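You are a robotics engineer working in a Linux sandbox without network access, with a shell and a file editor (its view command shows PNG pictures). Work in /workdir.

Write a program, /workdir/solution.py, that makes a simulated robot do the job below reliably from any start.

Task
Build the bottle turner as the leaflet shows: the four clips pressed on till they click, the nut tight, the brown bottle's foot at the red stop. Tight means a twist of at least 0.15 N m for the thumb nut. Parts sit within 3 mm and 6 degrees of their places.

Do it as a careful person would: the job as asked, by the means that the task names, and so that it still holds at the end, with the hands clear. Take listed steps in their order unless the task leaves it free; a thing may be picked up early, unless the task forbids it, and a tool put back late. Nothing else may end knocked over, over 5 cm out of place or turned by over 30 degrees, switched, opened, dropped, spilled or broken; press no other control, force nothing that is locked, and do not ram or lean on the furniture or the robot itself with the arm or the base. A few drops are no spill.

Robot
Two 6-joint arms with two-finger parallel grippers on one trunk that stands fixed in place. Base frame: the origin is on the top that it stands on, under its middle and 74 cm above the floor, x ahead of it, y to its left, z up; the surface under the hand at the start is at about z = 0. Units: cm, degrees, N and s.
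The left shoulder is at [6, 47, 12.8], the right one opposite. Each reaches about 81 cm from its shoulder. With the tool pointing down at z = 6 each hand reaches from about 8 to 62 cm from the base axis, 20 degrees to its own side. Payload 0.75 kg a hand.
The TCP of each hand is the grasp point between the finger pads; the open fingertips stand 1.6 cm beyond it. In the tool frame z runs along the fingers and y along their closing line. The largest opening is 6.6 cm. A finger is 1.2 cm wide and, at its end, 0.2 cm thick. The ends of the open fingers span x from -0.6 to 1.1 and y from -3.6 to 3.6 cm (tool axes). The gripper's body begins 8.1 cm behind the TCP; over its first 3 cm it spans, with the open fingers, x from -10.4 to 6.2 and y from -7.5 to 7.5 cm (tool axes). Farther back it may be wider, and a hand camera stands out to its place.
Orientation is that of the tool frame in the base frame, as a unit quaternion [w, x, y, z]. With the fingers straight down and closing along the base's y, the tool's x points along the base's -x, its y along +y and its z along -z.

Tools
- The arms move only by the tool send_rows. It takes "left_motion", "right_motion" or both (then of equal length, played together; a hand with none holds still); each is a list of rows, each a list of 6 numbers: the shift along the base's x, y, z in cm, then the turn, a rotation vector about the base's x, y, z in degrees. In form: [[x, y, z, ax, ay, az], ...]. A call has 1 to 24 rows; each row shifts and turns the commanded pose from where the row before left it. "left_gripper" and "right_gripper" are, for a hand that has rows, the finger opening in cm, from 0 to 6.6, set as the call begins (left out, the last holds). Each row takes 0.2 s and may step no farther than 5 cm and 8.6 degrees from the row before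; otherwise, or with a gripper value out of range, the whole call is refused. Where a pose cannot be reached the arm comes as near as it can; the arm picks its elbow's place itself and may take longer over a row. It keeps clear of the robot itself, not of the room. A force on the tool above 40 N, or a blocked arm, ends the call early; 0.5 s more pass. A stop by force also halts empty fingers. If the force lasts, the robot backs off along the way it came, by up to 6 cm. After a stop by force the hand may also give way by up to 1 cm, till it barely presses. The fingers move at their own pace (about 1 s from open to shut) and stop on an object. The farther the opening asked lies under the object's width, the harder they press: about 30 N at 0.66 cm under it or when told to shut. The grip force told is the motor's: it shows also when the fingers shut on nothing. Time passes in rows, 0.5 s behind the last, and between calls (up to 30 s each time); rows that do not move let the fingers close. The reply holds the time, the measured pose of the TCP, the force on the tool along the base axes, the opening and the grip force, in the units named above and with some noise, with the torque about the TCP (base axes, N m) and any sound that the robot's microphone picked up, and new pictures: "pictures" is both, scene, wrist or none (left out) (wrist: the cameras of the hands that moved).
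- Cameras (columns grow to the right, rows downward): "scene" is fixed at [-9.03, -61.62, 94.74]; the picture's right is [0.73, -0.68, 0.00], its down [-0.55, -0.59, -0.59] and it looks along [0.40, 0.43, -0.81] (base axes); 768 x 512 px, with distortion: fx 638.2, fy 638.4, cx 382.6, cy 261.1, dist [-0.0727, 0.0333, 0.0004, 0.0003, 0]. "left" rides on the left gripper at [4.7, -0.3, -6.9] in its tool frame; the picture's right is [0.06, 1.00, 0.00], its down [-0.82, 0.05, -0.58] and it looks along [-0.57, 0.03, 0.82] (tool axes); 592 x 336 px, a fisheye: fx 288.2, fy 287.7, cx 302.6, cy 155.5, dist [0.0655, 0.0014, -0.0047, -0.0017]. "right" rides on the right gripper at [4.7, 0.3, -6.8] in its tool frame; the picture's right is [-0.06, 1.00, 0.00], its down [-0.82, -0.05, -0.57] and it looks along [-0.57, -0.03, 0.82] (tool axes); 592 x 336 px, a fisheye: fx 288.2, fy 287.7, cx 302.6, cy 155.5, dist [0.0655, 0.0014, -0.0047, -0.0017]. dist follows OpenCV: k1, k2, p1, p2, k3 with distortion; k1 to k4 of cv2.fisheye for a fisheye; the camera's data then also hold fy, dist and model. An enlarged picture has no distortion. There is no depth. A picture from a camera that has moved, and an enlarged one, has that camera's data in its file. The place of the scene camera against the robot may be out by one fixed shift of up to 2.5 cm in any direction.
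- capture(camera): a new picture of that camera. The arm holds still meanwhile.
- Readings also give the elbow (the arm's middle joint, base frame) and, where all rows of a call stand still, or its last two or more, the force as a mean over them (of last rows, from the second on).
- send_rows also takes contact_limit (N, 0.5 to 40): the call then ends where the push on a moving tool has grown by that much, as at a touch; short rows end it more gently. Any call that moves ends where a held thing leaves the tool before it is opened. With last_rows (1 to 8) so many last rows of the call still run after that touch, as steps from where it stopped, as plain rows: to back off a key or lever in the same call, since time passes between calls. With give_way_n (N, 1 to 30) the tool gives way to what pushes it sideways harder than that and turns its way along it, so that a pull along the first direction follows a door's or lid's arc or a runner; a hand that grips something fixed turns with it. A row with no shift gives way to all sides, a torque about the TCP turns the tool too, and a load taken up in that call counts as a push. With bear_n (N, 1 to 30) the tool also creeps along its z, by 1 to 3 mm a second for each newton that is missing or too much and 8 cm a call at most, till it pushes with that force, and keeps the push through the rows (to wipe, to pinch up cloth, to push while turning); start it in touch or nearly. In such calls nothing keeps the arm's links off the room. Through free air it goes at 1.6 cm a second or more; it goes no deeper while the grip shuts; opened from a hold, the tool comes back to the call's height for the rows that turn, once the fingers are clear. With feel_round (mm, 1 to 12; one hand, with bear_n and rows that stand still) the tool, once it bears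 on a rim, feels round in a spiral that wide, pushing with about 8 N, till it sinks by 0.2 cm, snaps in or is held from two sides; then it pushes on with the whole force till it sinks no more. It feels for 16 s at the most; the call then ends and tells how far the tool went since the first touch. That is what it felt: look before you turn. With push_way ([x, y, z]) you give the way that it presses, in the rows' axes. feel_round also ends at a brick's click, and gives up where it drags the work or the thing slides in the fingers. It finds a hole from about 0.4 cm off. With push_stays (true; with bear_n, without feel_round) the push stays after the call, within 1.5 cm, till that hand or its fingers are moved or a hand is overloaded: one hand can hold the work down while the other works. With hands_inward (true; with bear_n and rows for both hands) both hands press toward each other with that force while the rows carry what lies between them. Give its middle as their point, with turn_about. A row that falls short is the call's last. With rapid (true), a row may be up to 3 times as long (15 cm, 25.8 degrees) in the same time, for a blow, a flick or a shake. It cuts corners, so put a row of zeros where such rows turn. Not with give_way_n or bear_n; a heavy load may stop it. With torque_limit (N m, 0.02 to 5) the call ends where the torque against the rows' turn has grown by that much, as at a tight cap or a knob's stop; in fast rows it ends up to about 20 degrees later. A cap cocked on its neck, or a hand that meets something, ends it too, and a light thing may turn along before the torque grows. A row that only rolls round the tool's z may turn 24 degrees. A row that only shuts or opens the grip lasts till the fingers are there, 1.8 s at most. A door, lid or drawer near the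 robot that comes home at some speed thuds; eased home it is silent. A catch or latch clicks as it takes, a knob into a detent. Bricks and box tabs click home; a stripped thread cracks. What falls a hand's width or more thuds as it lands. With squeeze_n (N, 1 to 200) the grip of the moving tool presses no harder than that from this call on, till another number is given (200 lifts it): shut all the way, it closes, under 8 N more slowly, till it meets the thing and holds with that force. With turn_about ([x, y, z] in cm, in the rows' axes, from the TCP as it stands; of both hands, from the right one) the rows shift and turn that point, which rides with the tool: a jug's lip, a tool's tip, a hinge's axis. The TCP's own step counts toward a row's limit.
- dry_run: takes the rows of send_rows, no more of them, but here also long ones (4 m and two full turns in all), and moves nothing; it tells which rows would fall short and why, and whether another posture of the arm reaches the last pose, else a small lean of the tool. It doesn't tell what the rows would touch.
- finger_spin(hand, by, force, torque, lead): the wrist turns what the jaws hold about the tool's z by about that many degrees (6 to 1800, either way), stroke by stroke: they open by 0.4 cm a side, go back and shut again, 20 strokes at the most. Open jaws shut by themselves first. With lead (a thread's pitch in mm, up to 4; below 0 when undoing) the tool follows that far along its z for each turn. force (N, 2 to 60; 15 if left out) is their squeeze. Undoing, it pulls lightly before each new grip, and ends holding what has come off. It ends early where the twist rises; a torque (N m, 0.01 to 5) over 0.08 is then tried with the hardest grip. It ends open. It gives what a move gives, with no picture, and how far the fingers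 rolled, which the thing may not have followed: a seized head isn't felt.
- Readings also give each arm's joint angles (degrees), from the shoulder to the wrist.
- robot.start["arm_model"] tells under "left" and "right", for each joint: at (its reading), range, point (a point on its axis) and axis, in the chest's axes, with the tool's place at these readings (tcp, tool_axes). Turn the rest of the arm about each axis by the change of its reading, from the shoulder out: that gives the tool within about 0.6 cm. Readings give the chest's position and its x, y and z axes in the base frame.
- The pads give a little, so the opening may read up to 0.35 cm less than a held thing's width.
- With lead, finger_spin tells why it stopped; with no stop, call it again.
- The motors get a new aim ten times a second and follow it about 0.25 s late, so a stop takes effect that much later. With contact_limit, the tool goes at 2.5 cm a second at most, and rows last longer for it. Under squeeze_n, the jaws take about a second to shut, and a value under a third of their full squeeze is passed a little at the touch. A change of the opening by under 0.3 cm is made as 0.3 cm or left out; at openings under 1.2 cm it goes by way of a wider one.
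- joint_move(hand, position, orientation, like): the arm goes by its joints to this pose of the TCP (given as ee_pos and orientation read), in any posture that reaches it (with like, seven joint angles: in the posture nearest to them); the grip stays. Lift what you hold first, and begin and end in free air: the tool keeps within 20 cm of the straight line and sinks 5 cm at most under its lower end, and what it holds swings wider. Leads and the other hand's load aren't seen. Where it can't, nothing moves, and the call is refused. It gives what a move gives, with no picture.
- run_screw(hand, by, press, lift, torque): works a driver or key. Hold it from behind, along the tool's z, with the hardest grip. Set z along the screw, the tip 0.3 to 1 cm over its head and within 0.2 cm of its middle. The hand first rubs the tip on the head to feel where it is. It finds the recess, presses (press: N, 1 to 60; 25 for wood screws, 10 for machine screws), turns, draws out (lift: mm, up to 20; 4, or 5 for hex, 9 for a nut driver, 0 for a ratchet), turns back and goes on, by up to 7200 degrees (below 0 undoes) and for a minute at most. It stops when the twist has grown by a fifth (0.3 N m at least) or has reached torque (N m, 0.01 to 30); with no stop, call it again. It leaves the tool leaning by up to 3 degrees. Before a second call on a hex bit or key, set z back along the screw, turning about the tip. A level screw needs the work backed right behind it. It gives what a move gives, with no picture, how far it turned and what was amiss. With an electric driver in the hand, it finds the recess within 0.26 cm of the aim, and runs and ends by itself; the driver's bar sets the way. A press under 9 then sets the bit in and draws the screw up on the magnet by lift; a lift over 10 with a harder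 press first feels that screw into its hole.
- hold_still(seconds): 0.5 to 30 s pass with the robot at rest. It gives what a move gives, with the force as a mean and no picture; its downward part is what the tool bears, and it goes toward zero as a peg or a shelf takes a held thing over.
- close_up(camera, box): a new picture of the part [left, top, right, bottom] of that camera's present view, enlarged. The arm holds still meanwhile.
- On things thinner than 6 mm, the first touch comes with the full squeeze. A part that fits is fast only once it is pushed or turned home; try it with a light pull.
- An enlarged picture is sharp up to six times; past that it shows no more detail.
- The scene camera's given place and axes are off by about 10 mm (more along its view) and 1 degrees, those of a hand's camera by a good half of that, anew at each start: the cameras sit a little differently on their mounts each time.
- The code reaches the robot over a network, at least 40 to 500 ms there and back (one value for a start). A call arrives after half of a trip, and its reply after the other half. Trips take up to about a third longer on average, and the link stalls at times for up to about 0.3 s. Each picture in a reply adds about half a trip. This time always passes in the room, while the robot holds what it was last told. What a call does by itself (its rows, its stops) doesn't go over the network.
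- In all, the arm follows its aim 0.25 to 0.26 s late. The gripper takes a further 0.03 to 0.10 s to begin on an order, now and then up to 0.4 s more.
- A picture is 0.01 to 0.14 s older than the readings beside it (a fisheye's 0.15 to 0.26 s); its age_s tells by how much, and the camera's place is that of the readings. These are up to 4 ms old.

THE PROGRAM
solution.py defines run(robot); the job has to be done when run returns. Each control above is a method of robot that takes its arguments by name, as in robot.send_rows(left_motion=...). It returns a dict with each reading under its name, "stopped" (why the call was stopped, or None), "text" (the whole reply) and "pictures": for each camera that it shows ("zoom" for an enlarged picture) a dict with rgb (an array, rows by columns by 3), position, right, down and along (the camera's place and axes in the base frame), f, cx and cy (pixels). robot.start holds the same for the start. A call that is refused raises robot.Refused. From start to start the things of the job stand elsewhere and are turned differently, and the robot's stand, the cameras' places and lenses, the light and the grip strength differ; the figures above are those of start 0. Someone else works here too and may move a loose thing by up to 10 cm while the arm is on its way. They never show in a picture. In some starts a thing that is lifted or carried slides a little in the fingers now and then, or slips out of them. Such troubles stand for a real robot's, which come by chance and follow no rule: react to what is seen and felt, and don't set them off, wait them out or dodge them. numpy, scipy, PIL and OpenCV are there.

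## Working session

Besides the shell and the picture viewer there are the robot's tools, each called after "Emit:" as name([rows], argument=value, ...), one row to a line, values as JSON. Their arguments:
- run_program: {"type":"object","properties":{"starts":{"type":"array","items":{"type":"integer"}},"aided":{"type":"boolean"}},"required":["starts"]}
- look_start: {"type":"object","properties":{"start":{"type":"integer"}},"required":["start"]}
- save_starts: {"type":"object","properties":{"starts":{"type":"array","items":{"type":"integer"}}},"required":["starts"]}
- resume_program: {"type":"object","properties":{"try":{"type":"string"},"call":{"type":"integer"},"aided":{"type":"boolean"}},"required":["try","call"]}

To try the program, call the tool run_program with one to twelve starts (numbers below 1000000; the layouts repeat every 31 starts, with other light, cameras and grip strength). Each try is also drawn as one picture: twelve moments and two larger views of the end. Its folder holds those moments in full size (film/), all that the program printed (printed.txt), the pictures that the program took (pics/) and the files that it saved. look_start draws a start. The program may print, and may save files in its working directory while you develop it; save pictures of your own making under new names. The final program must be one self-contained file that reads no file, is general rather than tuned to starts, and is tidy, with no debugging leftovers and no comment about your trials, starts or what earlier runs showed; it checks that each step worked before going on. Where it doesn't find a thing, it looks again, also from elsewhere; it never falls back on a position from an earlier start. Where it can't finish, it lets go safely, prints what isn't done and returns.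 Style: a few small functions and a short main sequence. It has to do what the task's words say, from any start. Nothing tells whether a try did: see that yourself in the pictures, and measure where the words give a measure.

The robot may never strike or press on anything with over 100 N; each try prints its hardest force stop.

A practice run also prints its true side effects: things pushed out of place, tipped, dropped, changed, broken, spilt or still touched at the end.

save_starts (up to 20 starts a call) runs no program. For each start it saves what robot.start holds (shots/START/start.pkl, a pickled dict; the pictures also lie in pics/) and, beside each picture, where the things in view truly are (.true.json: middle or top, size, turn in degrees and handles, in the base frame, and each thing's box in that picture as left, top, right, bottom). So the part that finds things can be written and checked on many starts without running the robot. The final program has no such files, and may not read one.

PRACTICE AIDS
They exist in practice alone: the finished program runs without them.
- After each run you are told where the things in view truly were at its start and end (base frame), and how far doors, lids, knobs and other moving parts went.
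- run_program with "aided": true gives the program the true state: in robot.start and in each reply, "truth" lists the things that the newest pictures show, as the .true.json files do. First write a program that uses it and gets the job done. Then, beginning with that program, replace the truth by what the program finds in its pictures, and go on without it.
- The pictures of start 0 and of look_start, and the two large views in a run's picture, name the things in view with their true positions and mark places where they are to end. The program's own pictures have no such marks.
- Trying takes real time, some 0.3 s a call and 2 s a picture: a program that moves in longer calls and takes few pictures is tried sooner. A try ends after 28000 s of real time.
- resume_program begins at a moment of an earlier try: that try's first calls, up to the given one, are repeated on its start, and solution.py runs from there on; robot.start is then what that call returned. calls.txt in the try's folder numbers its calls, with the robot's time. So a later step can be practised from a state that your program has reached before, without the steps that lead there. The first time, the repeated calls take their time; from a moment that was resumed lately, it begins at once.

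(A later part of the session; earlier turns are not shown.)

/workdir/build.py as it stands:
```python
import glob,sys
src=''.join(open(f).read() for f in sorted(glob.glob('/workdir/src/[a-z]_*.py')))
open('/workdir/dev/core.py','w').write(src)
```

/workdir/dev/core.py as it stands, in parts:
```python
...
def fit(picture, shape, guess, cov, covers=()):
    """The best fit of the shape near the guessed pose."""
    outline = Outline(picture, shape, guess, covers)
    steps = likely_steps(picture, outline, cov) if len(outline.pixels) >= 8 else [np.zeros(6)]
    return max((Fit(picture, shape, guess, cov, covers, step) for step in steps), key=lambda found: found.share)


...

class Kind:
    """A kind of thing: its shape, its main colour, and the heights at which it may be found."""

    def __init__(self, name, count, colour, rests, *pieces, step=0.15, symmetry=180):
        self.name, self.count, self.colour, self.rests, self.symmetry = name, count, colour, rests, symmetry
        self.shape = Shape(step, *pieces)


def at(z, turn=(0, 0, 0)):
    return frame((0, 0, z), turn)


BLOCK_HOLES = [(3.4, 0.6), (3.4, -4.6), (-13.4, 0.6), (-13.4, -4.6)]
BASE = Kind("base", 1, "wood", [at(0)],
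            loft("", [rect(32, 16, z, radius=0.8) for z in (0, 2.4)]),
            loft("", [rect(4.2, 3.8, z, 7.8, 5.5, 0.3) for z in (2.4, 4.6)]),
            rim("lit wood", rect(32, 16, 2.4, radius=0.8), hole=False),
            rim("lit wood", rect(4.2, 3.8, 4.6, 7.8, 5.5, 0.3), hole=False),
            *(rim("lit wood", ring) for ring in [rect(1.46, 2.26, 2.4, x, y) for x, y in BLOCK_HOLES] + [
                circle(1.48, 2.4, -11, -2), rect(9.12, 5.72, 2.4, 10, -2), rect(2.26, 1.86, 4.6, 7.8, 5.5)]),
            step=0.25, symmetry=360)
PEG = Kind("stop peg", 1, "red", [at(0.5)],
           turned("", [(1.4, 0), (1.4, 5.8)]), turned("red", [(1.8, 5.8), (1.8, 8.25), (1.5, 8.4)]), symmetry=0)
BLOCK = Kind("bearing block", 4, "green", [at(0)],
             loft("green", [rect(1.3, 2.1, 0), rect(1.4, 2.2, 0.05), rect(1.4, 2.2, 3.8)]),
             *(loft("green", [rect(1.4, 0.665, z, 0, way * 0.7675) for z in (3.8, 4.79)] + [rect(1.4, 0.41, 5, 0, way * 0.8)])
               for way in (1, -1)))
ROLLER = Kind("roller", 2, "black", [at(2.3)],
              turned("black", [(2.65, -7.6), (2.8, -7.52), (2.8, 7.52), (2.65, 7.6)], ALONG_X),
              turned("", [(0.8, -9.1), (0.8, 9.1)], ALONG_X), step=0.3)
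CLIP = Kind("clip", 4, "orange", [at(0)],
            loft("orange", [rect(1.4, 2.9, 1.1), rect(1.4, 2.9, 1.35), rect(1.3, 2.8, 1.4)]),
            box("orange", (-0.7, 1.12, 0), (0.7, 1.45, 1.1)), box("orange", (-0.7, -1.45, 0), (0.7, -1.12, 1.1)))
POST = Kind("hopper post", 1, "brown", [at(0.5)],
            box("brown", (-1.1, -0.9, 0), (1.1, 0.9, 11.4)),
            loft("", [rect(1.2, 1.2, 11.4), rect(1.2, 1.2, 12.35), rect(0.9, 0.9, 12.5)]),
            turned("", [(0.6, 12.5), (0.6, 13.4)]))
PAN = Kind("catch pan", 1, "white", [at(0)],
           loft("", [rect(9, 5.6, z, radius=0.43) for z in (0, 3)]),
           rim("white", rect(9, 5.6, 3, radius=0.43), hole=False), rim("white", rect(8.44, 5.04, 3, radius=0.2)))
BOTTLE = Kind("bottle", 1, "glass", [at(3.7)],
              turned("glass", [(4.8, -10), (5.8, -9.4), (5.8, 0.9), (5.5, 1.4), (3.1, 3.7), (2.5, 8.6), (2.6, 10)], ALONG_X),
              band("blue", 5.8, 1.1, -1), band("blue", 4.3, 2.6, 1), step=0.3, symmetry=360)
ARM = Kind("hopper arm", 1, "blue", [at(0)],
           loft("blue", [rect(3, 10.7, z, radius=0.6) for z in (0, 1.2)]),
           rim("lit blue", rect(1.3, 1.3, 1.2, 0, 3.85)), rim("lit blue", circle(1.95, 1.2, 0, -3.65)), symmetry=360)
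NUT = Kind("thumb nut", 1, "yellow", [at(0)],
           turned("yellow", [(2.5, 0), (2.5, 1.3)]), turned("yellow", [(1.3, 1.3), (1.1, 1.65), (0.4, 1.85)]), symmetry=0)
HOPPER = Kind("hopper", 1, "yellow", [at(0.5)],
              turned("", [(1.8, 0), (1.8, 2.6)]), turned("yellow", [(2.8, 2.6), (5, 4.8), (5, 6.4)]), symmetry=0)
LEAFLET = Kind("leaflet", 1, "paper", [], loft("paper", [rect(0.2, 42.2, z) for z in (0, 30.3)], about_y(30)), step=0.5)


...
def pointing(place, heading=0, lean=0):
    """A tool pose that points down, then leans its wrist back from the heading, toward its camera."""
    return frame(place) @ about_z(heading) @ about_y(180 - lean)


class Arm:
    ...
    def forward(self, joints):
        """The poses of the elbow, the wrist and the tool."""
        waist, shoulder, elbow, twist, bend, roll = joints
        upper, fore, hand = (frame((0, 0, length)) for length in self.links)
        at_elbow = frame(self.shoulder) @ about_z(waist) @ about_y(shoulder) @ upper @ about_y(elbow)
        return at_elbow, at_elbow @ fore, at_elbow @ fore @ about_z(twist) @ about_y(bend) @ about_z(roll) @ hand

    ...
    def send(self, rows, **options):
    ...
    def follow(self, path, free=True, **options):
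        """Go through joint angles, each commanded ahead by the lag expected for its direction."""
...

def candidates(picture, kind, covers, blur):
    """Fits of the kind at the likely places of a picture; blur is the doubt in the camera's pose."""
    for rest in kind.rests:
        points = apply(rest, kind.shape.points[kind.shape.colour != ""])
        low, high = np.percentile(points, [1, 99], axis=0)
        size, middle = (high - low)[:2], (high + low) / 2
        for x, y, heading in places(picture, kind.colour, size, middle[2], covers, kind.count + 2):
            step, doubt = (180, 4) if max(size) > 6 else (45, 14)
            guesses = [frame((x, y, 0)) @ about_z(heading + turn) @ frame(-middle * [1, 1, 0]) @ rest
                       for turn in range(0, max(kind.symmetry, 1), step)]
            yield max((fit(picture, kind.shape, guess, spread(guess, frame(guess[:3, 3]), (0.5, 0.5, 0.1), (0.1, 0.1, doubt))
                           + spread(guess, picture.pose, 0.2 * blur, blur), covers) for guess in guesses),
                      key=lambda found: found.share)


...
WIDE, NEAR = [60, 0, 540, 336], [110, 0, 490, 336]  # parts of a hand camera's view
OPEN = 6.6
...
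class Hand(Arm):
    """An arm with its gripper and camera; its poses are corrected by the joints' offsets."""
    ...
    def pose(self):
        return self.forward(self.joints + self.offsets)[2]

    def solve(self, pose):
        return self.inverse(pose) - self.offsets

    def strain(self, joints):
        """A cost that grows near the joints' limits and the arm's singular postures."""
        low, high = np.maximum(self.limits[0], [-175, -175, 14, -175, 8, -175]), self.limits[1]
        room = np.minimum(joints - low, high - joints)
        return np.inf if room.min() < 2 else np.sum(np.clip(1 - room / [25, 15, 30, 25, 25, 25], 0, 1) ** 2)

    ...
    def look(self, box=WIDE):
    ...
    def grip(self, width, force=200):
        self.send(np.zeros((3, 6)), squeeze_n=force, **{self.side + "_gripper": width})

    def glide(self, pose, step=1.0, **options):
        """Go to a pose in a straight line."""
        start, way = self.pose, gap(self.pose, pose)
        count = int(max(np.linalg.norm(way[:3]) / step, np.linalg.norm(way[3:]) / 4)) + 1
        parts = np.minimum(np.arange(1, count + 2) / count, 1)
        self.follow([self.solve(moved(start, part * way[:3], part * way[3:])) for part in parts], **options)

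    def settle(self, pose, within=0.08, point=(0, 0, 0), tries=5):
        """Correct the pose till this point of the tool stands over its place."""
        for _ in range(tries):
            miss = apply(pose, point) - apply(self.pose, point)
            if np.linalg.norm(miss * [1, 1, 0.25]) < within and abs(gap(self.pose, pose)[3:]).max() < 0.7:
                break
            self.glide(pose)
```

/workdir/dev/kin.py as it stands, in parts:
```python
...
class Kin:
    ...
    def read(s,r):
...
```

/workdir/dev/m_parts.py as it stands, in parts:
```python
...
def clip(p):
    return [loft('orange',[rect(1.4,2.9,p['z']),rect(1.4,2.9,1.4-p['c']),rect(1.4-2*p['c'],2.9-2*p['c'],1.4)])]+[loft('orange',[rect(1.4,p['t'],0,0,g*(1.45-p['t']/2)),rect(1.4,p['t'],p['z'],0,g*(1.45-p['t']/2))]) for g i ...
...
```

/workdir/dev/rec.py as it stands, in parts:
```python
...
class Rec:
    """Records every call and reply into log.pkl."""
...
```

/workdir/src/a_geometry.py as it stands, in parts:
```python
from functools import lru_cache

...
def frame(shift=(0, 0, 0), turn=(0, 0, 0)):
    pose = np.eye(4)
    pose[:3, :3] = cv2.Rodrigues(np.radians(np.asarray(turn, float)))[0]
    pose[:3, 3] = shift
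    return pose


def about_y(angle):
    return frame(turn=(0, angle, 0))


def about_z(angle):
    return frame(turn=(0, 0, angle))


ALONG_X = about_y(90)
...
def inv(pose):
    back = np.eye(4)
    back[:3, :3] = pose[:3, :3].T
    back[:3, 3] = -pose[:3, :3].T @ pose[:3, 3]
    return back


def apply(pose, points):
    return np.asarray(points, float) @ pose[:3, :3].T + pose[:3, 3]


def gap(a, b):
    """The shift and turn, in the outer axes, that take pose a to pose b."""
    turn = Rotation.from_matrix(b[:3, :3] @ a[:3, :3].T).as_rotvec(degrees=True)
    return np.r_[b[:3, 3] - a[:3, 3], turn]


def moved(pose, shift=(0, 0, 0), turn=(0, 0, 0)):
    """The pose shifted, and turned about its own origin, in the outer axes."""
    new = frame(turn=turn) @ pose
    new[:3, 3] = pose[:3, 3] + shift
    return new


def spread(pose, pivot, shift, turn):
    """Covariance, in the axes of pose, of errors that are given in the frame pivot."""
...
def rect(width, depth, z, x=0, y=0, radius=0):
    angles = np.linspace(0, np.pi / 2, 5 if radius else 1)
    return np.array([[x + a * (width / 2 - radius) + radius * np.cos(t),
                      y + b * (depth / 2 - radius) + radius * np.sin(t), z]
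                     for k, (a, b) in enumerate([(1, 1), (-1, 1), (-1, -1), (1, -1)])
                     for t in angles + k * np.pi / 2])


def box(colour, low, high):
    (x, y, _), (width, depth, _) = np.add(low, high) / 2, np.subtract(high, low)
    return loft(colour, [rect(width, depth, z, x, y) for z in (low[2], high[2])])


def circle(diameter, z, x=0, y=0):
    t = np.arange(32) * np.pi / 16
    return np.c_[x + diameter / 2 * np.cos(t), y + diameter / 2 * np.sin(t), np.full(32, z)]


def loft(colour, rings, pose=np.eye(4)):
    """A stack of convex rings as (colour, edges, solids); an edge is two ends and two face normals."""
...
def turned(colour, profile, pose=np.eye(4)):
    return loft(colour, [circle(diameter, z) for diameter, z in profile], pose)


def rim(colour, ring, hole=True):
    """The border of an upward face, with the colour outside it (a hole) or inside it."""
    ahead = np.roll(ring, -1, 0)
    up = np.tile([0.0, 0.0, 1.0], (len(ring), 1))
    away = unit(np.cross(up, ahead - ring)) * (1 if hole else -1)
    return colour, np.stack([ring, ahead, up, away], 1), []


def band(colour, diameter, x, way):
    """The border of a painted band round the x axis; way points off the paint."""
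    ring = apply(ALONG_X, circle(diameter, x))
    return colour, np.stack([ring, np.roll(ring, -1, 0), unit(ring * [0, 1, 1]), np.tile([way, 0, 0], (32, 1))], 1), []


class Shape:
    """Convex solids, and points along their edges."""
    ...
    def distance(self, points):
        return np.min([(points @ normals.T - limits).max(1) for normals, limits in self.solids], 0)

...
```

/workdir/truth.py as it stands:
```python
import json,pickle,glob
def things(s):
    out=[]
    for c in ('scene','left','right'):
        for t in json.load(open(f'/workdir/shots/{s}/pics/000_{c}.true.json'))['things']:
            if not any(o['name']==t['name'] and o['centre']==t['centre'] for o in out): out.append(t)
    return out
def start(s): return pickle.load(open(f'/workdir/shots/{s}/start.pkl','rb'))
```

```bash
cd /workdir && python3 - <<'E'
p='/workdir/src/c_parts.py'; s=open(p).read()
a=s.index('class Kind:'); b=s.index('def at(')
s=s[:a]+'''class Kind:
    """A kind of thing: its shape and colour, how it lies ready, and how it is gripped.

    symmetry is the turn about z that leaves it as it was; each grip is a point, a heading and a width;
    depth is how far it goes down into its seat; support is what it lies ready on.
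    """

    def __init__(self, name, *pieces, step=0.15, colour="", rest=0, symmetry=180, grips=(), depth=1.2, support=()):
        self.name, self.shape, self.colour, self.rests = name, Shape(step, *pieces), colour, [at(rest)]
        self.symmetry, self.grips, self.depth = symmetry, grips, depth
        self.support = support and Kind("support", *support, step=2)


'''+s[b:s.index('BLOCK_HOLES =')]+'''BLOCK_HOLES = [(3.4, 0.6), (3.4, -4.6), (-13.4, 0.6), (-13.4, -4.6)]
STAND = [turned("", [(7, -0.5), (7, 2)])]
BASE = Kind("base",
            loft("", [rect(32, 16, z, radius=0.8) for z in (0, 2.4)]),
            loft("", [rect(4.2, 3.8, z, 7.8, 5.5, 0.3) for z in (2.4, 4.6)]),
            rim("lit wood", rect(32, 16, 2.4, radius=0.8), hole=False),
            rim("lit wood", rect(4.2, 3.8, 4.6, 7.8, 5.5, 0.3), hole=False),
            *(rim("lit wood", ring) for ring in [rect(1.46, 2.26, 2.4, x, y) for x, y in BLOCK_HOLES] + [
                circle(1.48, 2.4, -11, -2), rect(9.12, 5.72, 2.4, 10, -2), rect(2.26, 1.86, 4.6, 7.8, 5.5)]),
            step=0.25, colour="wood", symmetry=360)
PEG = Kind("stop peg", turned("", [(1.4, 0), (1.4, 5.8)]), turned("red", [(1.8, 5.8), (1.8, 8.25), (1.5, 8.4)]),
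           colour="red", rest=0.5, symmetry=20, grips=[((0, 0, 7.4), 0, 1.8)], support=STAND)
BLOCK = Kind("bearing block", loft("green", [rect(1.3, 2.1, 0), rect(1.4, 2.2, 0.05), rect(1.4, 2.2, 3.8)]),
             *(loft("green", [rect(1.4, 0.665, z, 0, way * 0.7675) for z in (3.8, 4.79)] + [rect(1.4, 0.41, 5, 0, way * 0.8)])
               for way in (1, -1)),
             colour="green", grips=[((0, 0, 4), 0, 2.2), ((0, 0, 4), 90, 1.4)])
ROLLER = Kind("roller", turned("black", [(2.65, -7.6), (2.8, -7.52), (2.8, 7.52), (2.65, 7.6)], ALONG_X),
              turned("", [(0.8, -9.1), (0.8, 9.1)], ALONG_X),
              step=0.3, colour="black", rest=2.3, grips=[((0, 0, 0.6), 0, 2.8)], depth=2.2,
              support=[box("", (-10.5, -5, -2.3), (10.5, 5, -1.6)), box("", (7.8, -5, -1.6), (9.1, 5, 0.5)),
                       box("", (-9.1, -5, -1.6), (-7.8, 5, 0.5))])
CLIP = Kind("clip", loft("orange", [rect(1.4, 2.9, 1.1), rect(1.4, 2.9, 1.35), rect(1.3, 2.8, 1.4)]),
            box("orange", (-0.7, 1.12, 0), (0.7, 1.45, 1.1)), box("orange", (-0.7, -1.45, 0), (0.7, -1.12, 1.1)),
            colour="orange", grips=[((0, 0, 1.85), 0, 2.9)], depth=1.1)
POST = Kind("hopper post", box("brown", (-1.1, -0.9, 0), (1.1, 0.9, 11.4)),
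            loft("", [rect(1.2, 1.2, 11.4), rect(1.2, 1.2, 12.35), rect(0.9, 0.9, 12.5)]),
            turned("", [(0.6, 12.5), (0.6, 13.4)]),
            colour="brown", rest=0.5, grips=[((0, 0, 9.5), 0, 1.8), ((0, 0, 9.5), 90, 2.2)], depth=3.4, support=STAND)
PAN = Kind("catch pan", loft("", [rect(9, 5.6, z, radius=0.43) for z in (0, 3)]),
           rim("white", rect(9, 5.6, 3, radius=0.43), hole=False), rim("white", rect(8.44, 5.04, 3, radius=0.2)),
           colour="white", grips=[((0, 0, 3.3), 0, 5.6)])
BOTTLE = Kind("bottle",
              turned("glass", [(4.8, -10), (5.8, -9.4), (5.8, 0.9), (5.5, 1.4), (3.1, 3.7), (2.5, 8.6), (2.6, 10)], ALONG_X),
              band("blue", 5.8, 1.1, -1), band("blue", 4.3, 2.6, 1),
              step=0.3, colour="glass", rest=3.7, symmetry=360, grips=[((-2, 0, 0.5), turn, 5.8) for turn in (0, 180)],
              depth=3.7, support=[box("", (-11.5, -4, -3.7), (1, 4, -2.8))])
ARM = Kind("hopper arm", loft("blue", [rect(3, 10.7, z, radius=0.6) for z in (0, 1.2)]),
           rim("lit blue", rect(1.3, 1.3, 1.2, 0, 3.85)), rim("lit blue", circle(1.95, 1.2, 0, -3.65)),
           colour="blue", symmetry=360, grips=[((0, 2.5, 1.8), turn, 3) for turn in (90, 270)], depth=2)
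NUT = Kind("thumb nut", turned("yellow", [(2.5, 0), (2.5, 1.3)]), turned("yellow", [(1.3, 1.3), (1.1, 1.65), (0.4, 1.85)]),
           colour="yellow", symmetry=20, grips=[((0, 0, 1.85), 0, 2.5)], depth=0.8)
HOPPER = Kind("hopper", turned("", [(1.8, 0), (1.8, 2.6)]), turned("yellow", [(2.8, 2.6), (5, 4.8), (5, 6.4)]),
              colour="yellow", rest=0.5, symmetry=20, grips=[((0, 0, 6.4), 0, 5)], depth=2, support=STAND)
LEAFLET = Kind("leaflet", loft("paper", [rect(0.2, 42.2, z) for z in (0, 30.3)], about_y(30)), step=0.5)
PEDESTAL = Kind("pedestal", turned("", [(20, 0), (20, 2.5), (13, 8), (12, 18)]), step=5)
POLE = Kind("pole", turned("", [(10, 0), (10, 60)]), step=20)
'''
open(p,'w').write(s)
p='/workdir/src/e_find.py'; s=open(p).read()
s=s.replace('def candidates(picture, kind, covers, blur):','def candidates(picture, kind, covers, blur, count):').replace('kind.count + 2','count').replace('for turn in range(0, max(kind.symmetry, 1), step)]','for turn in range(0, kind.symmetry, step)]')
open(p,'w').write(s)
E
cat > src/g_bench.py <<'E'


# ---------------------------------------------------------------- the bench: what is where, and ways round it


WALLS = np.array([72, 73])
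BACK = 6  # how far behind a grip the hand pauses to look
LEANS = range(-30, 61, 6)
DETOURS = [np.array([0, -rise, rise * pull, 0, 0, 0]) for rise in (0, 5, 10, 16, 24, 34) for pull in (0, 0.8)[:1 + (rise > 0)]]


class Thing:
    def __init__(self, kind, pose):
        self.kind, self.pose, self.seat = kind, pose, None


class Plan:
    """One way to carry a thing: the hand, its grip on the thing, and the thing's two poses."""

    def __init__(self, cost, hand, thing, grasp, width, turn, goal):
        self.cost, self.hand, self.thing, self.grasp = cost, hand, thing, grasp
        self.width, self.turn, self.goal = width, turn, goal


def opening(width, play):
    return min(width + play, OPEN)


class Bench:
    def __init__(self, robot):
        self.hands = [Hand(robot, side) for side in ("left", "right")]
        self.things = [Thing(PEDESTAL, frame(hand.shoulder * [1, 1, 0])) for hand in self.hands] + [Thing(POLE, frame())]
        self.base = None

    def add(self, kind, pose):
        self.things += [Thing(each, pose) for each in (kind.support, kind) if each]
        return self.things[-1]

    def covers(self, picture, *skip):
        return picture.fingers + [(thing.kind.shape, thing.pose) for thing in self.things if thing not in skip]

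    def clearances(self, points, skip):
        """How near the points come to the table, the walls and each thing."""
        gaps = [points[:, 2].min(), (WALLS - abs(points[:, :2])).min()]
        for thing in self.things:
            local, shape = apply(inv(thing.pose), points), thing.kind.shape
            near = local[((local > shape.low - 4) & (local < shape.high + 4)).all(1)]
            if len(near) and thing is not skip:
                gaps.append(shape.distance(near).min())
        return np.array(gaps)

    def effort(self, hand, pose, width, rise, skip):
        """The cost of working at a tool pose: the arm's strain and the hand's nearness to things."""
        postures = [hand.solve(each) for each in (pose, pose @ at(-BACK), moved(pose, (0, 0, rise)))]
        cost = sum(hand.strain(joints) for joints in postures)
        for joints in postures:
            if cost < np.inf:
                gaps = self.clearances(hand.points(joints, width), skip)
                cost += np.sum(np.clip(1 - gaps / 1.2, 0, 1) ** 2) if gaps.min() > 0.05 else np.inf
        return cost

    def plan(self, hand, thing, goal):
        """The easiest way for this hand to take the thing to the goal."""
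        kind, best = thing.kind, Plan(np.inf, *[None] * 6)
        turns = [about_z(turn) for turn in range(0, 360, kind.symmetry)]
        for lean, (point, heading, width) in product(sorted(LEANS, key=abs), kind.grips):
            grasp, cost = pointing(point, heading, lean), ((lean - 3) / 30) ** 2
            if cost >= best.cost:
                continue
            puts = [self.effort(hand, goal @ turn @ grasp, opening(width, 0.8), kind.depth + 2, thing) for turn in turns]
            if cost + min(puts) >= best.cost:
                continue
            takes = [self.effort(hand, thing.pose @ turn @ grasp, opening(width, 1.6), 4, thing) for turn in turns]
            cost += min(puts) + 0.7 * min(takes)
            if cost < best.cost:
                best = Plan(cost, hand, thing, grasp, width, turns[np.argmin(takes)], goal @ turns[np.argmin(puts)])
        return best

    def swing(self, hand, pose):
        """Go to a pose by the joints, in an arch that clears what is known."""
        start, end = hand.joints, hand.solve(pose)
        load = apply(hand.hold, hand.load.kind.shape.points[::9]) if hand.load else np.zeros((0, 3))

        def path(detour, count):
            phase = np.linspace(0, np.pi, count + 1)[1:, None]
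            return start + (1 - np.cos(phase)) / 2 * (end - start) + np.sin(phase) * detour

        def risk(detour):
            cost = 0.01 * abs(detour).sum()
            for joints in path(detour, 16)[:-1]:
                points = np.r_[hand.points(joints, hand.width), apply(hand.forward(joints + hand.offsets)[2], load)]
                gaps = self.clearances(points, hand.load)
                cost += np.sum(np.clip(1 - gaps / 4, 0, 2) ** 2 + 20 * (gaps < 0.3)) + min(hand.strain(joints), 20) / 4
            return cost

        detour = min(DETOURS, key=risk)
        count = int(np.max((abs(end - start) / 2 + abs(detour)) * np.pi / [4, 4, 5, 7, 7, 7])) + 3
        hand.follow([*path(detour, count), end])
E
sed -i 's/^from functools import lru_cache/from functools import lru_cache\nfrom itertools import product/' src/a_geometry.py
cat > src/h_survey.py <<'E'


# ---------------------------------------------------------------- the survey


def levelled(pose, kind):
    """The pose that a thing of this kind has when it rests there."""
    def upright(rest):
        link = pose @ inv(rest)
        heading = np.degrees(np.arctan2(link[1, 0] - link[0, 1], link[0, 0] + link[1, 1]))
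        return frame((*link[:2, 3], 0), (0, 0, heading)) @ rest
    return min(map(upright, kind.rests), key=lambda each: np.linalg.norm(gap(each, pose) * [1, 1, 1, 0.05, 0.05, 0.05]))


def sight(picture, thing, covers, shift, turn, blur=0.4):
    """Fit a thing near where it is thought to be; blur is the doubt in the camera's pose."""
    cov = (spread(thing.pose, frame(thing.pose[:3, 3]), (shift, shift, 0.05), (0.2, 0.2, turn))
           + spread(thing.pose, picture.pose, 0.4 * blur, blur))
    return fit(picture, thing.kind.shape, thing.pose, cov, covers)


def outlook(hand, x, y, z, heading, lean):
    return pointing((x, hand.sign * y, z), hand.sign * heading, lean)


def calibrate(bench, views):
    """Fit the offsets of all joints, and the base's place, to views of the base."""
    def misses(x):
        base, found = frame((x[0], x[1], 0), (0, 0, x[2])), [x[3:] / np.tile([1, 0.6, 0.5, 2.5, 1, 1.7], 2)]
        for hand, joints, tool in views:
            offsets = x[3:9] if hand.sign > 0 else x[9:]
            found.append(gap(hand.forward(joints + offsets)[2], base @ tool) / np.repeat([0.12, 0.25], 3))
        return np.concatenate(found)

    start = np.r_[gap(np.eye(4), bench.base.pose)[[0, 1, 5]], np.zeros(12)]
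    result = least_squares(misses, start, loss="soft_l1", f_scale=2)
    x = result.x
    print("calib", x.round(2), np.abs(result.fun[12:]).reshape(-1, 6).max(1).round(1))
    bench.base.pose = frame((x[0], x[1], 0), (0, 0, x[2]))
    bench.hands[0].offsets, bench.hands[1].offsets = x[3:9], x[9:]


def park(bench, hand):
    bench.swing(hand, outlook(hand, 24, 40, 27, -20, 0))


def survey_base(bench):
    views = []
    for hand in bench.hands:
        bench.swing(hand, outlook(hand, 24, 28, 28, -20, -20))
    for hand in bench.hands:
        hand.look()
        for view in [(26, 8, 26, -10, 5), (22, 2, 20, 20, 20), (33, 14, 22, -65, 15)]:
            shift = (0, 0, 0) if bench.base is None else bench.base.pose[:3, 3] - [33, 0, 0]
            bench.swing(hand, moved(outlook(hand, *view), shift))
            picture = hand.look()
            found = max(candidates(picture, BASE, picture.fingers, 2.5, 2), key=lambda each: each.share, default=None)
            print("base", hand.side, found and round(found.share, 2))
            if found and found.share > 0.6:
                views.append((hand, hand.joints, inv(found.pose) @ hand.pose))
                if bench.base is None:
                    bench.base = bench.add(BASE, levelled(found.pose, BASE))
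                    leaflet = bench.add(LEAFLET, frame((51.5, found.pose[1, 3], 0)))
        park(bench, hand)
    calibrate(bench, views)
E
python3 build.py
cat > dev/aid.py <<'E'
import sys; sys.path[:0]=['/workdir/dev','/workdir']
from rec import Rec
import core
from core import *
np.set_printoptions(precision=2,suppress=True,linewidth=220)
KINDS={'stop peg':PEG,'bearing block':BLOCK,'roller':ROLLER,'bearing clip':CLIP,'hopper post':POST,'catch pan':PAN,'small brown bottle':BOTTLE,'hopper arm':ARM,'sand hopper':HOPPER}
def tw(T): return gap(np.eye(4),T)
def setup(robot):
    sys.stdout=open('out.txt','w',buffering=1)
    return Rec(robot)
def from_truth(bench,T):
    b=[t for t in T if t['name']=='turner base'][0]; B=frame([*b['centre'][:2],0],[0,0,b['yaw']]); C=bench.base.pose@inv(B); print('world shift',tw(C))
    for t in T:
        if t['name'] in KINDS: k=KINDS[t['name']]; bench.add(k,C@frame([*t['centre'][:2],0],[0,0,t['yaw']])@k.rests[0])
def of(bench,kind): return [t for t in bench.things if t.kind is kind]
E
cat > solution.py <<'E'
import sys; sys.path.insert(0,'/workdir/dev')
from aid import *
import time
def run(robot):
    robot=setup(robot)
    bench=Bench(robot); survey_base(bench); from_truth(bench,robot.start['truth'])
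    L,R=bench.hands
    for hx,hy in BLOCK_HOLES[:2]:
        goal=bench.base.pose@frame((hx,hy,1.2)); t=time.time()
        P=min((bench.plan(L,th,goal) for th in of(bench,BLOCK) if th.seat is None),key=lambda p:p.cost)
        print('plan',P.cost,tw(P.grasp),P.width,tw(P.thing.pose),time.time()-t)
        th=P.thing; th.pose=th.pose@P.turn; h=L
        h.grip(opening(P.width,1.6))
        bench.swing(h,th.pose@P.grasp@at(-BACK))
        for back in (3,0):
            pic=h.look(NEAR); F=sight(pic,th,bench.covers(pic,th),.3,5); print('see',F.share,gap(th.pose,F.pose)); th.pose=F.pose
            T=th.pose@P.grasp@at(-back); h.glide(T); print('glide',gap(h.pose,T)); h.settle(T); print('settled',gap(h.pose,T))
        pic=h.look(NEAR); F=sight(pic,th,bench.covers(pic,th),.1,2); print('see',F.share,gap(th.pose,F.pose)); th.pose=F.pose
        T0=h.pose; h.grip(0); print('grip',h.width,h.reply['left_finger_force'],gap(T0,h.pose)); h.grip(0); print('grip',h.width,h.reply['text'])
        h.load=th; h.hold=inv(T0)@th.pose
        h.glide(moved(h.pose,(0,0,4)))
        def inhand():
            pic=h.look(NEAR); G=h.pose@h.hold
            F=fit(pic,th.kind.shape,G,spread(G,h.pose,(.2,.2,.3),(1.5,3,3)),pic.fingers); new=inv(h.pose)@F.pose
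            print('inhand',F.share,F.seen,gap(h.hold,new),'vs plan',gap(inv(P.grasp),new)); h.hold=new; th.pose=F.pose
            return pic
        inhand()
        seat=inv(bench.base.pose)@P.goal
        bench.swing(h,moved(P.goal,(0,0,3.2))@inv(h.hold))
        for up in (2.2,1.7):
            pic=inhand(); F=sight(pic,bench.base,bench.covers(pic,bench.base),.1,.5); print('base',F.share,F.seen,gap(bench.base.pose,F.pose))
            T=F.pose@seat@at(up)@inv(h.hold); h.glide(T); print('glide',gap(h.pose@h.hold,T@h.hold)); h.settle(T,point=h.hold[:3,3]); print('settled',gap(h.pose@h.hold,T@h.hold))
        S=F.pose@seat
        def rep(n): print(n,gap(S,h.pose@h.hold),h.reply['left_ft_force'],h.reply['stopped'],'cmd',gap(h.reading,h.command))
        for up in np.arange(1.4,-1.1,-.3):
            h.follow([h.solve(S@at(up)@inv(h.hold))],free=False); rep('push %.1f'%up)
        inhand(); rep('now')
        h.send(np.zeros((4,6)),bear_n=12,feel_round=4,push_way=[0,0,-1]); rep('feel'); print(h.reply['text'])
        inhand(); rep('now')
        h.grip(opening(P.width,.8)); rep('open'); h.load=None; th.pose=S; th.seat=seat
        robot.joint_move(hand='left',position=list((h.reading@at(-5))[:3,3]),orientation=list(h.reply['left_orientation'])); h.command=h.reading@at(-5); h.send(np.zeros((1,6))); rep('jm'); print(h.lag)
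        pic=h.look(NEAR); F=sight(pic,th,bench.covers(pic,th),.2,3); print('final',F.share,gap(S,F.pose))
    park(bench,L)
E
cd tmp && python3 - <<'E'
import sys,time; sys.path.insert(0,'/workdir/dev')
from aid import *
from truth import *
for s in (0,5,22,25):
    class F: start=start(s)
    b=Bench(F); T=things(s); t=[t for t in T if t['name']=='turner base'][0]; b.base=b.add(BASE,frame([*t['centre'][:2],0],[0,0,t['yaw']])); b.add(LEAFLET,frame((51,t['centre'][1]-2,0))); from_truth(b,T)
    for kind,h,seat in ((PEG,1,(-11,-2,1.2)),(BLOCK,0,(3.4,.6,1.2)),(ROLLER,0,(-5,.6,5.4)),(CLIP,0,(3.4,.6,5.1)),(PAN,1,(10,-2,1.2)),(POST,1,(7.8,5.5,1.2)),(BOTTLE,1,(-.1,-2,8.85)),(ARM,1,(7.8,1.65,12.6)),(HOPPER,1,(7.8,-2,11.5))):
        t0=time.time(); P=b.plan(b.hands[h],of(b,kind)[0],b.base.pose@frame(seat))
        print(s,kind.name,'%.2f'%P.cost,P.hand and (round(np.degrees(np.arcsin(P.grasp[2,0]))),P.hand.solve(P.goal@P.grasp).round(),P.hand.solve(P.thing.pose@P.turn@P.grasp).round()),'%.1fs'%(time.time()-t0))
E
```

```text
world shift [-0.  0.  0.  0.  0.  0.]
0 stop peg 0.49 (-24, array([60., 52., 47., -3., 57.,  8.]), array([ 42.,  25.,  94., -14.,  81., 148.])) 0.4s
0 bearing block 1.15 (-30, array([-54.,  63.,  35., -26.,  65.,  60.]), array([ -35.,   15.,  119.,   18.,   71., -153.])) 0.1s
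0 roller 0.76 (-18, array([-50.,  54.,  47., -16.,  70.,  61.]), array([ -34.,   36.,   86.,   15.,   70., -135.])) 0.1s
0 clip 2.00 (30, array([ -54.,   62.,   33.,  -26.,   68., -121.]), array([-50.,  11., 131.,   7.,  67.,   9.])) 0.1s
0 catch pan 0.30 (0, array([ 52.,  31.,  89.,   0.,  61., -21.]), array([ 57.,   3., 129.,  -0.,  48., 135.])) 0.1s
0 hopper post 0.01 (0, array([ 44.,  36.,  68.,   0.,  76., -29.]), array([ 22.,   7., 109.,  -0.,  64., 103.])) 0.0s
0 bottle 0.01 (-6, array([ 56.,  45.,  55.,   2.,  74., -18.]), array([  2.,  38.,  78.,   6.,  61., -58.])) 0.0s
0 hopper arm 0.80 (-12, array([  41.,   37.,   59.,   10.,   90., -122.]), array([   4.,    3.,  134.,   16.,   46., -113.])) 0.2s
0 hopper 0.01 (-6, array([ 55.,  28.,  66.,  -6.,  87., 103.]), array([  4.,   9., 113.,   7.,  58., -99.])) 0.3s
world shift [0. 0. 0. 0. 0. 0.]
5 stop peg 0.29 (-18, array([59., 53., 43.,  2., 66., -6.]), array([ 37.,  18., 102., -13.,  74., 141.])) 0.3s
5 bearing block 1.26 (-30, array([-55.,  64.,  33., -22.,  61.,  48.]), array([  5.,  12., 123., -30.,  63., 136.])) 0.0s
5 roller 0.73 (-12, array([-53.,  57.,  40.,  -9.,  74.,  45.]), array([-18.,  39.,  79., -13.,  63., 100.])) 0.1s
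5 clip inf None 0.1s
5 catch pan 0.30 (0, array([ 47.,  32.,  87.,  -0.,  61., 143.]), array([ 44.,   1., 131.,  -0.,  48., 101.])) 0.1s
5 hopper post 0.01 (0, array([ 42.,  39.,  62.,  -0.,  79., 138.]), array([ 17.,   5., 111.,  -0.,  64.,  96.])) 0.0s
5 bottle 0.01 (-6, array([ 54.,  44.,  57.,   3.,  74., -31.]), array([  4.,  31.,  89.,   6.,  58., -68.])) 0.0s
5 hopper arm 0.56 (0, array([  43.,   36.,   59.,    0.,   84., -131.]), array([ 71., -13., 147.,  -0.,  46.,   1.])) 0.1s
5 hopper 0.01 (-6, array([ 51.,  29.,  64.,  -6.,  88., 108.]), array([  -2.,   10.,  113.,    7.,   59., -106.])) 0.3s
world shift [ 0. -0.  0.  0.  0.  0.]
22 stop peg 3.73 (-54, array([69., 68., 30.,  6., 29., -7.]), array([ 68.,  35.,  93., -54.,  78., 128.])) 0.1s
22 bearing block 0.27 (12, array([-49.,  47.,  60.,  -9.,  81., -49.]), array([ -2., -12., 141.,   2.,  62.,   6.])) 0.1s
22 roller 0.30 (0, array([-46.,  30.,  87.,  -0.,  64.,  42.]), array([ -9.,  21., 107.,   0.,  52., -90.])) 0.1s
22 clip 0.41 (0, array([-53.,  41.,  66.,  -0.,  73.,  35.]), array([ 22.,  -5., 141.,   0.,  44., -59.])) 0.1s
22 catch pan 0.37 (-6, array([ 60.,  53.,  50.,   3.,  72., -33.]), array([ 68.,  30.,  93.,   3.,  52., -25.])) 0.1s
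22 hopper post 0.86 (-30, array([ 50.,  51.,  46.,  23.,  61., -49.]), array([ 25.,   8., 114.,  36.,  48., -82.])) 0.0s
22 bottle 1.50 (-36, array([ 61.,  58.,  39.,  22.,  53., -39.]), array([ 16.,  33.,  94.,  47.,  39., -86.])) 0.0s
22 hopper arm inf None 0.0s
22 hopper 0.49 (-24, array([ 60.,  39.,  51.,   5.,  66., -13.]), array([ 14.,   6., 121.,  31.,  49., -91.])) 0.2s
world shift [0. 0. 0. 0. 0. 0.]
25 stop peg 1.31 (-36, array([68., 58., 40.,  6., 46., -9.]), array([ 59.,  36.,  81., -29.,  86., 132.])) 0.2s
25 bearing block 0.01 (-6, array([-53.,  48.,  58.,  -1.,  68.,  13.]), array([  3.,   2., 129.,  -7.,  47.,  68.])) 0.0s
25 roller 0.30 (0, array([-51.,  36.,  77.,  -0.,  67.,  14.]), array([-15.,  22., 106.,  -0.,  52.,  60.])) 0.1s
25 clip inf None 0.1s
25 catch pan 0.37 (-6, array([ 51.,  53.,  50.,   6.,  74., -65.]), array([ 76.,  15., 115.,  -2.,  45.,  18.])) 0.0s
25 hopper post 0.87 (-30, array([ 57.,  52.,  46., -18.,  58.,  38.]), array([ 47.,   4., 118., -32.,  39.,  64.])) 0.0s
25 bottle 1.32 (-30, array([ 55.,  58.,  37.,  27.,  71., -65.]), array([   8.,   47.,   68.,   32.,   69., -102.])) 0.0s
25 hopper arm 1.91 (-24, array([ 56.,  52.,  36., -13.,  72.,  33.]), array([ 36.,  11., 129., -25.,  56., 138.])) 0.0s
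25 hopper 0.27 (-18, array([55., 40., 49., -0., 73.,  1.]), array([ 13.,  11., 113.,  22.,  55., -94.])) 0.3s
```

Emit:
run_program(starts=[0], aided=true)

```text
start 0: the program ran to its end; ended at 227 s after 104 calls; force stops 0; side effects: none; picture: runs/013_start0/film.png
truly, at the start (base frame, cm): turner base middle [36.8, -5.3, 2.3], turned -107.0 degrees; bearing block middle [26.9, 39.8, 2.5], turned -71.0 degrees; bearing block middle [30.4, 29.8, 2.5], turned -123.0 degrees; bearing block middle [19.7, 9.9, 2.5], turned -57.0 degrees; bearing block middle [29.7, 16.4, 2.5], turned -88.0 degrees; roller middle [41.4, 28.9, 2.3], turned -85.0 degrees; roller middle [47.8, 29.5, 2.3], turned -85.0 degrees; small brown bottle middle [51.8, -45.1, 3.7], turned -122.0 degrees; stop peg middle [33.5, -28.7, 4.7], turned 99.0 degrees; hopper post middle [34.6, -35.3, 7.2], turned -81.0 degrees; hopper arm middle [26.0, -39.0, 0.6], turned -164.0 degrees; sand hopper middle [35.9, -43.0, 3.7], turned 99.0 degrees; catch pan middle [18.9, -27.0, 1.5], turned -78.0 degrees; bearing clip middle [17.1, 37.3, 0.7], turned -64.0 degrees; bearing clip middle [23.5, 31.6, 0.7], turned -100.0 degrees; bearing clip middle [17.1, 14.8, 0.7], turned -121.0 degrees
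truly, at the end (base frame, cm): turner base middle [36.5, -5.0, 2.3], turned -107.0 degrees; bearing block middle [31.2, -6.9, 3.7], turned 74.0 degrees; bearing block middle [30.4, 29.8, 2.5], turned -123.0 degrees; bearing block middle [36.1, -8.5, 3.7], turned 72.0 degrees; bearing block middle [29.7, 16.4, 2.5], turned -88.0 degrees; roller middle [41.4, 28.9, 2.3], turned -85.0 degrees; roller middle [47.8, 29.5, 2.3], turned -85.0 degrees; small brown bottle middle [51.8, -45.1, 3.7], turned -122.0 degrees; stop peg middle [33.5, -28.7, 4.7], turned 99.0 degrees; hopper post middle [34.6, -35.3, 7.2], turned -81.0 degrees; hopper arm middle [26.0, -39.0, 0.6], turned -164.0 degrees; sand hopper middle [35.9, -43.0, 3.7], turned 99.0 degrees; catch pan middle [18.9, -27.0, 1.5], turned -78.0 degrees; bearing clip middle [17.1, 37.3, 0.7], turned -64.0 degrees; bearing clip middle [23.5, 31.6, 0.7], turned -100.0 degrees; bearing clip middle [17.1, 14.8, 0.7], turned -121.0 degrees
```

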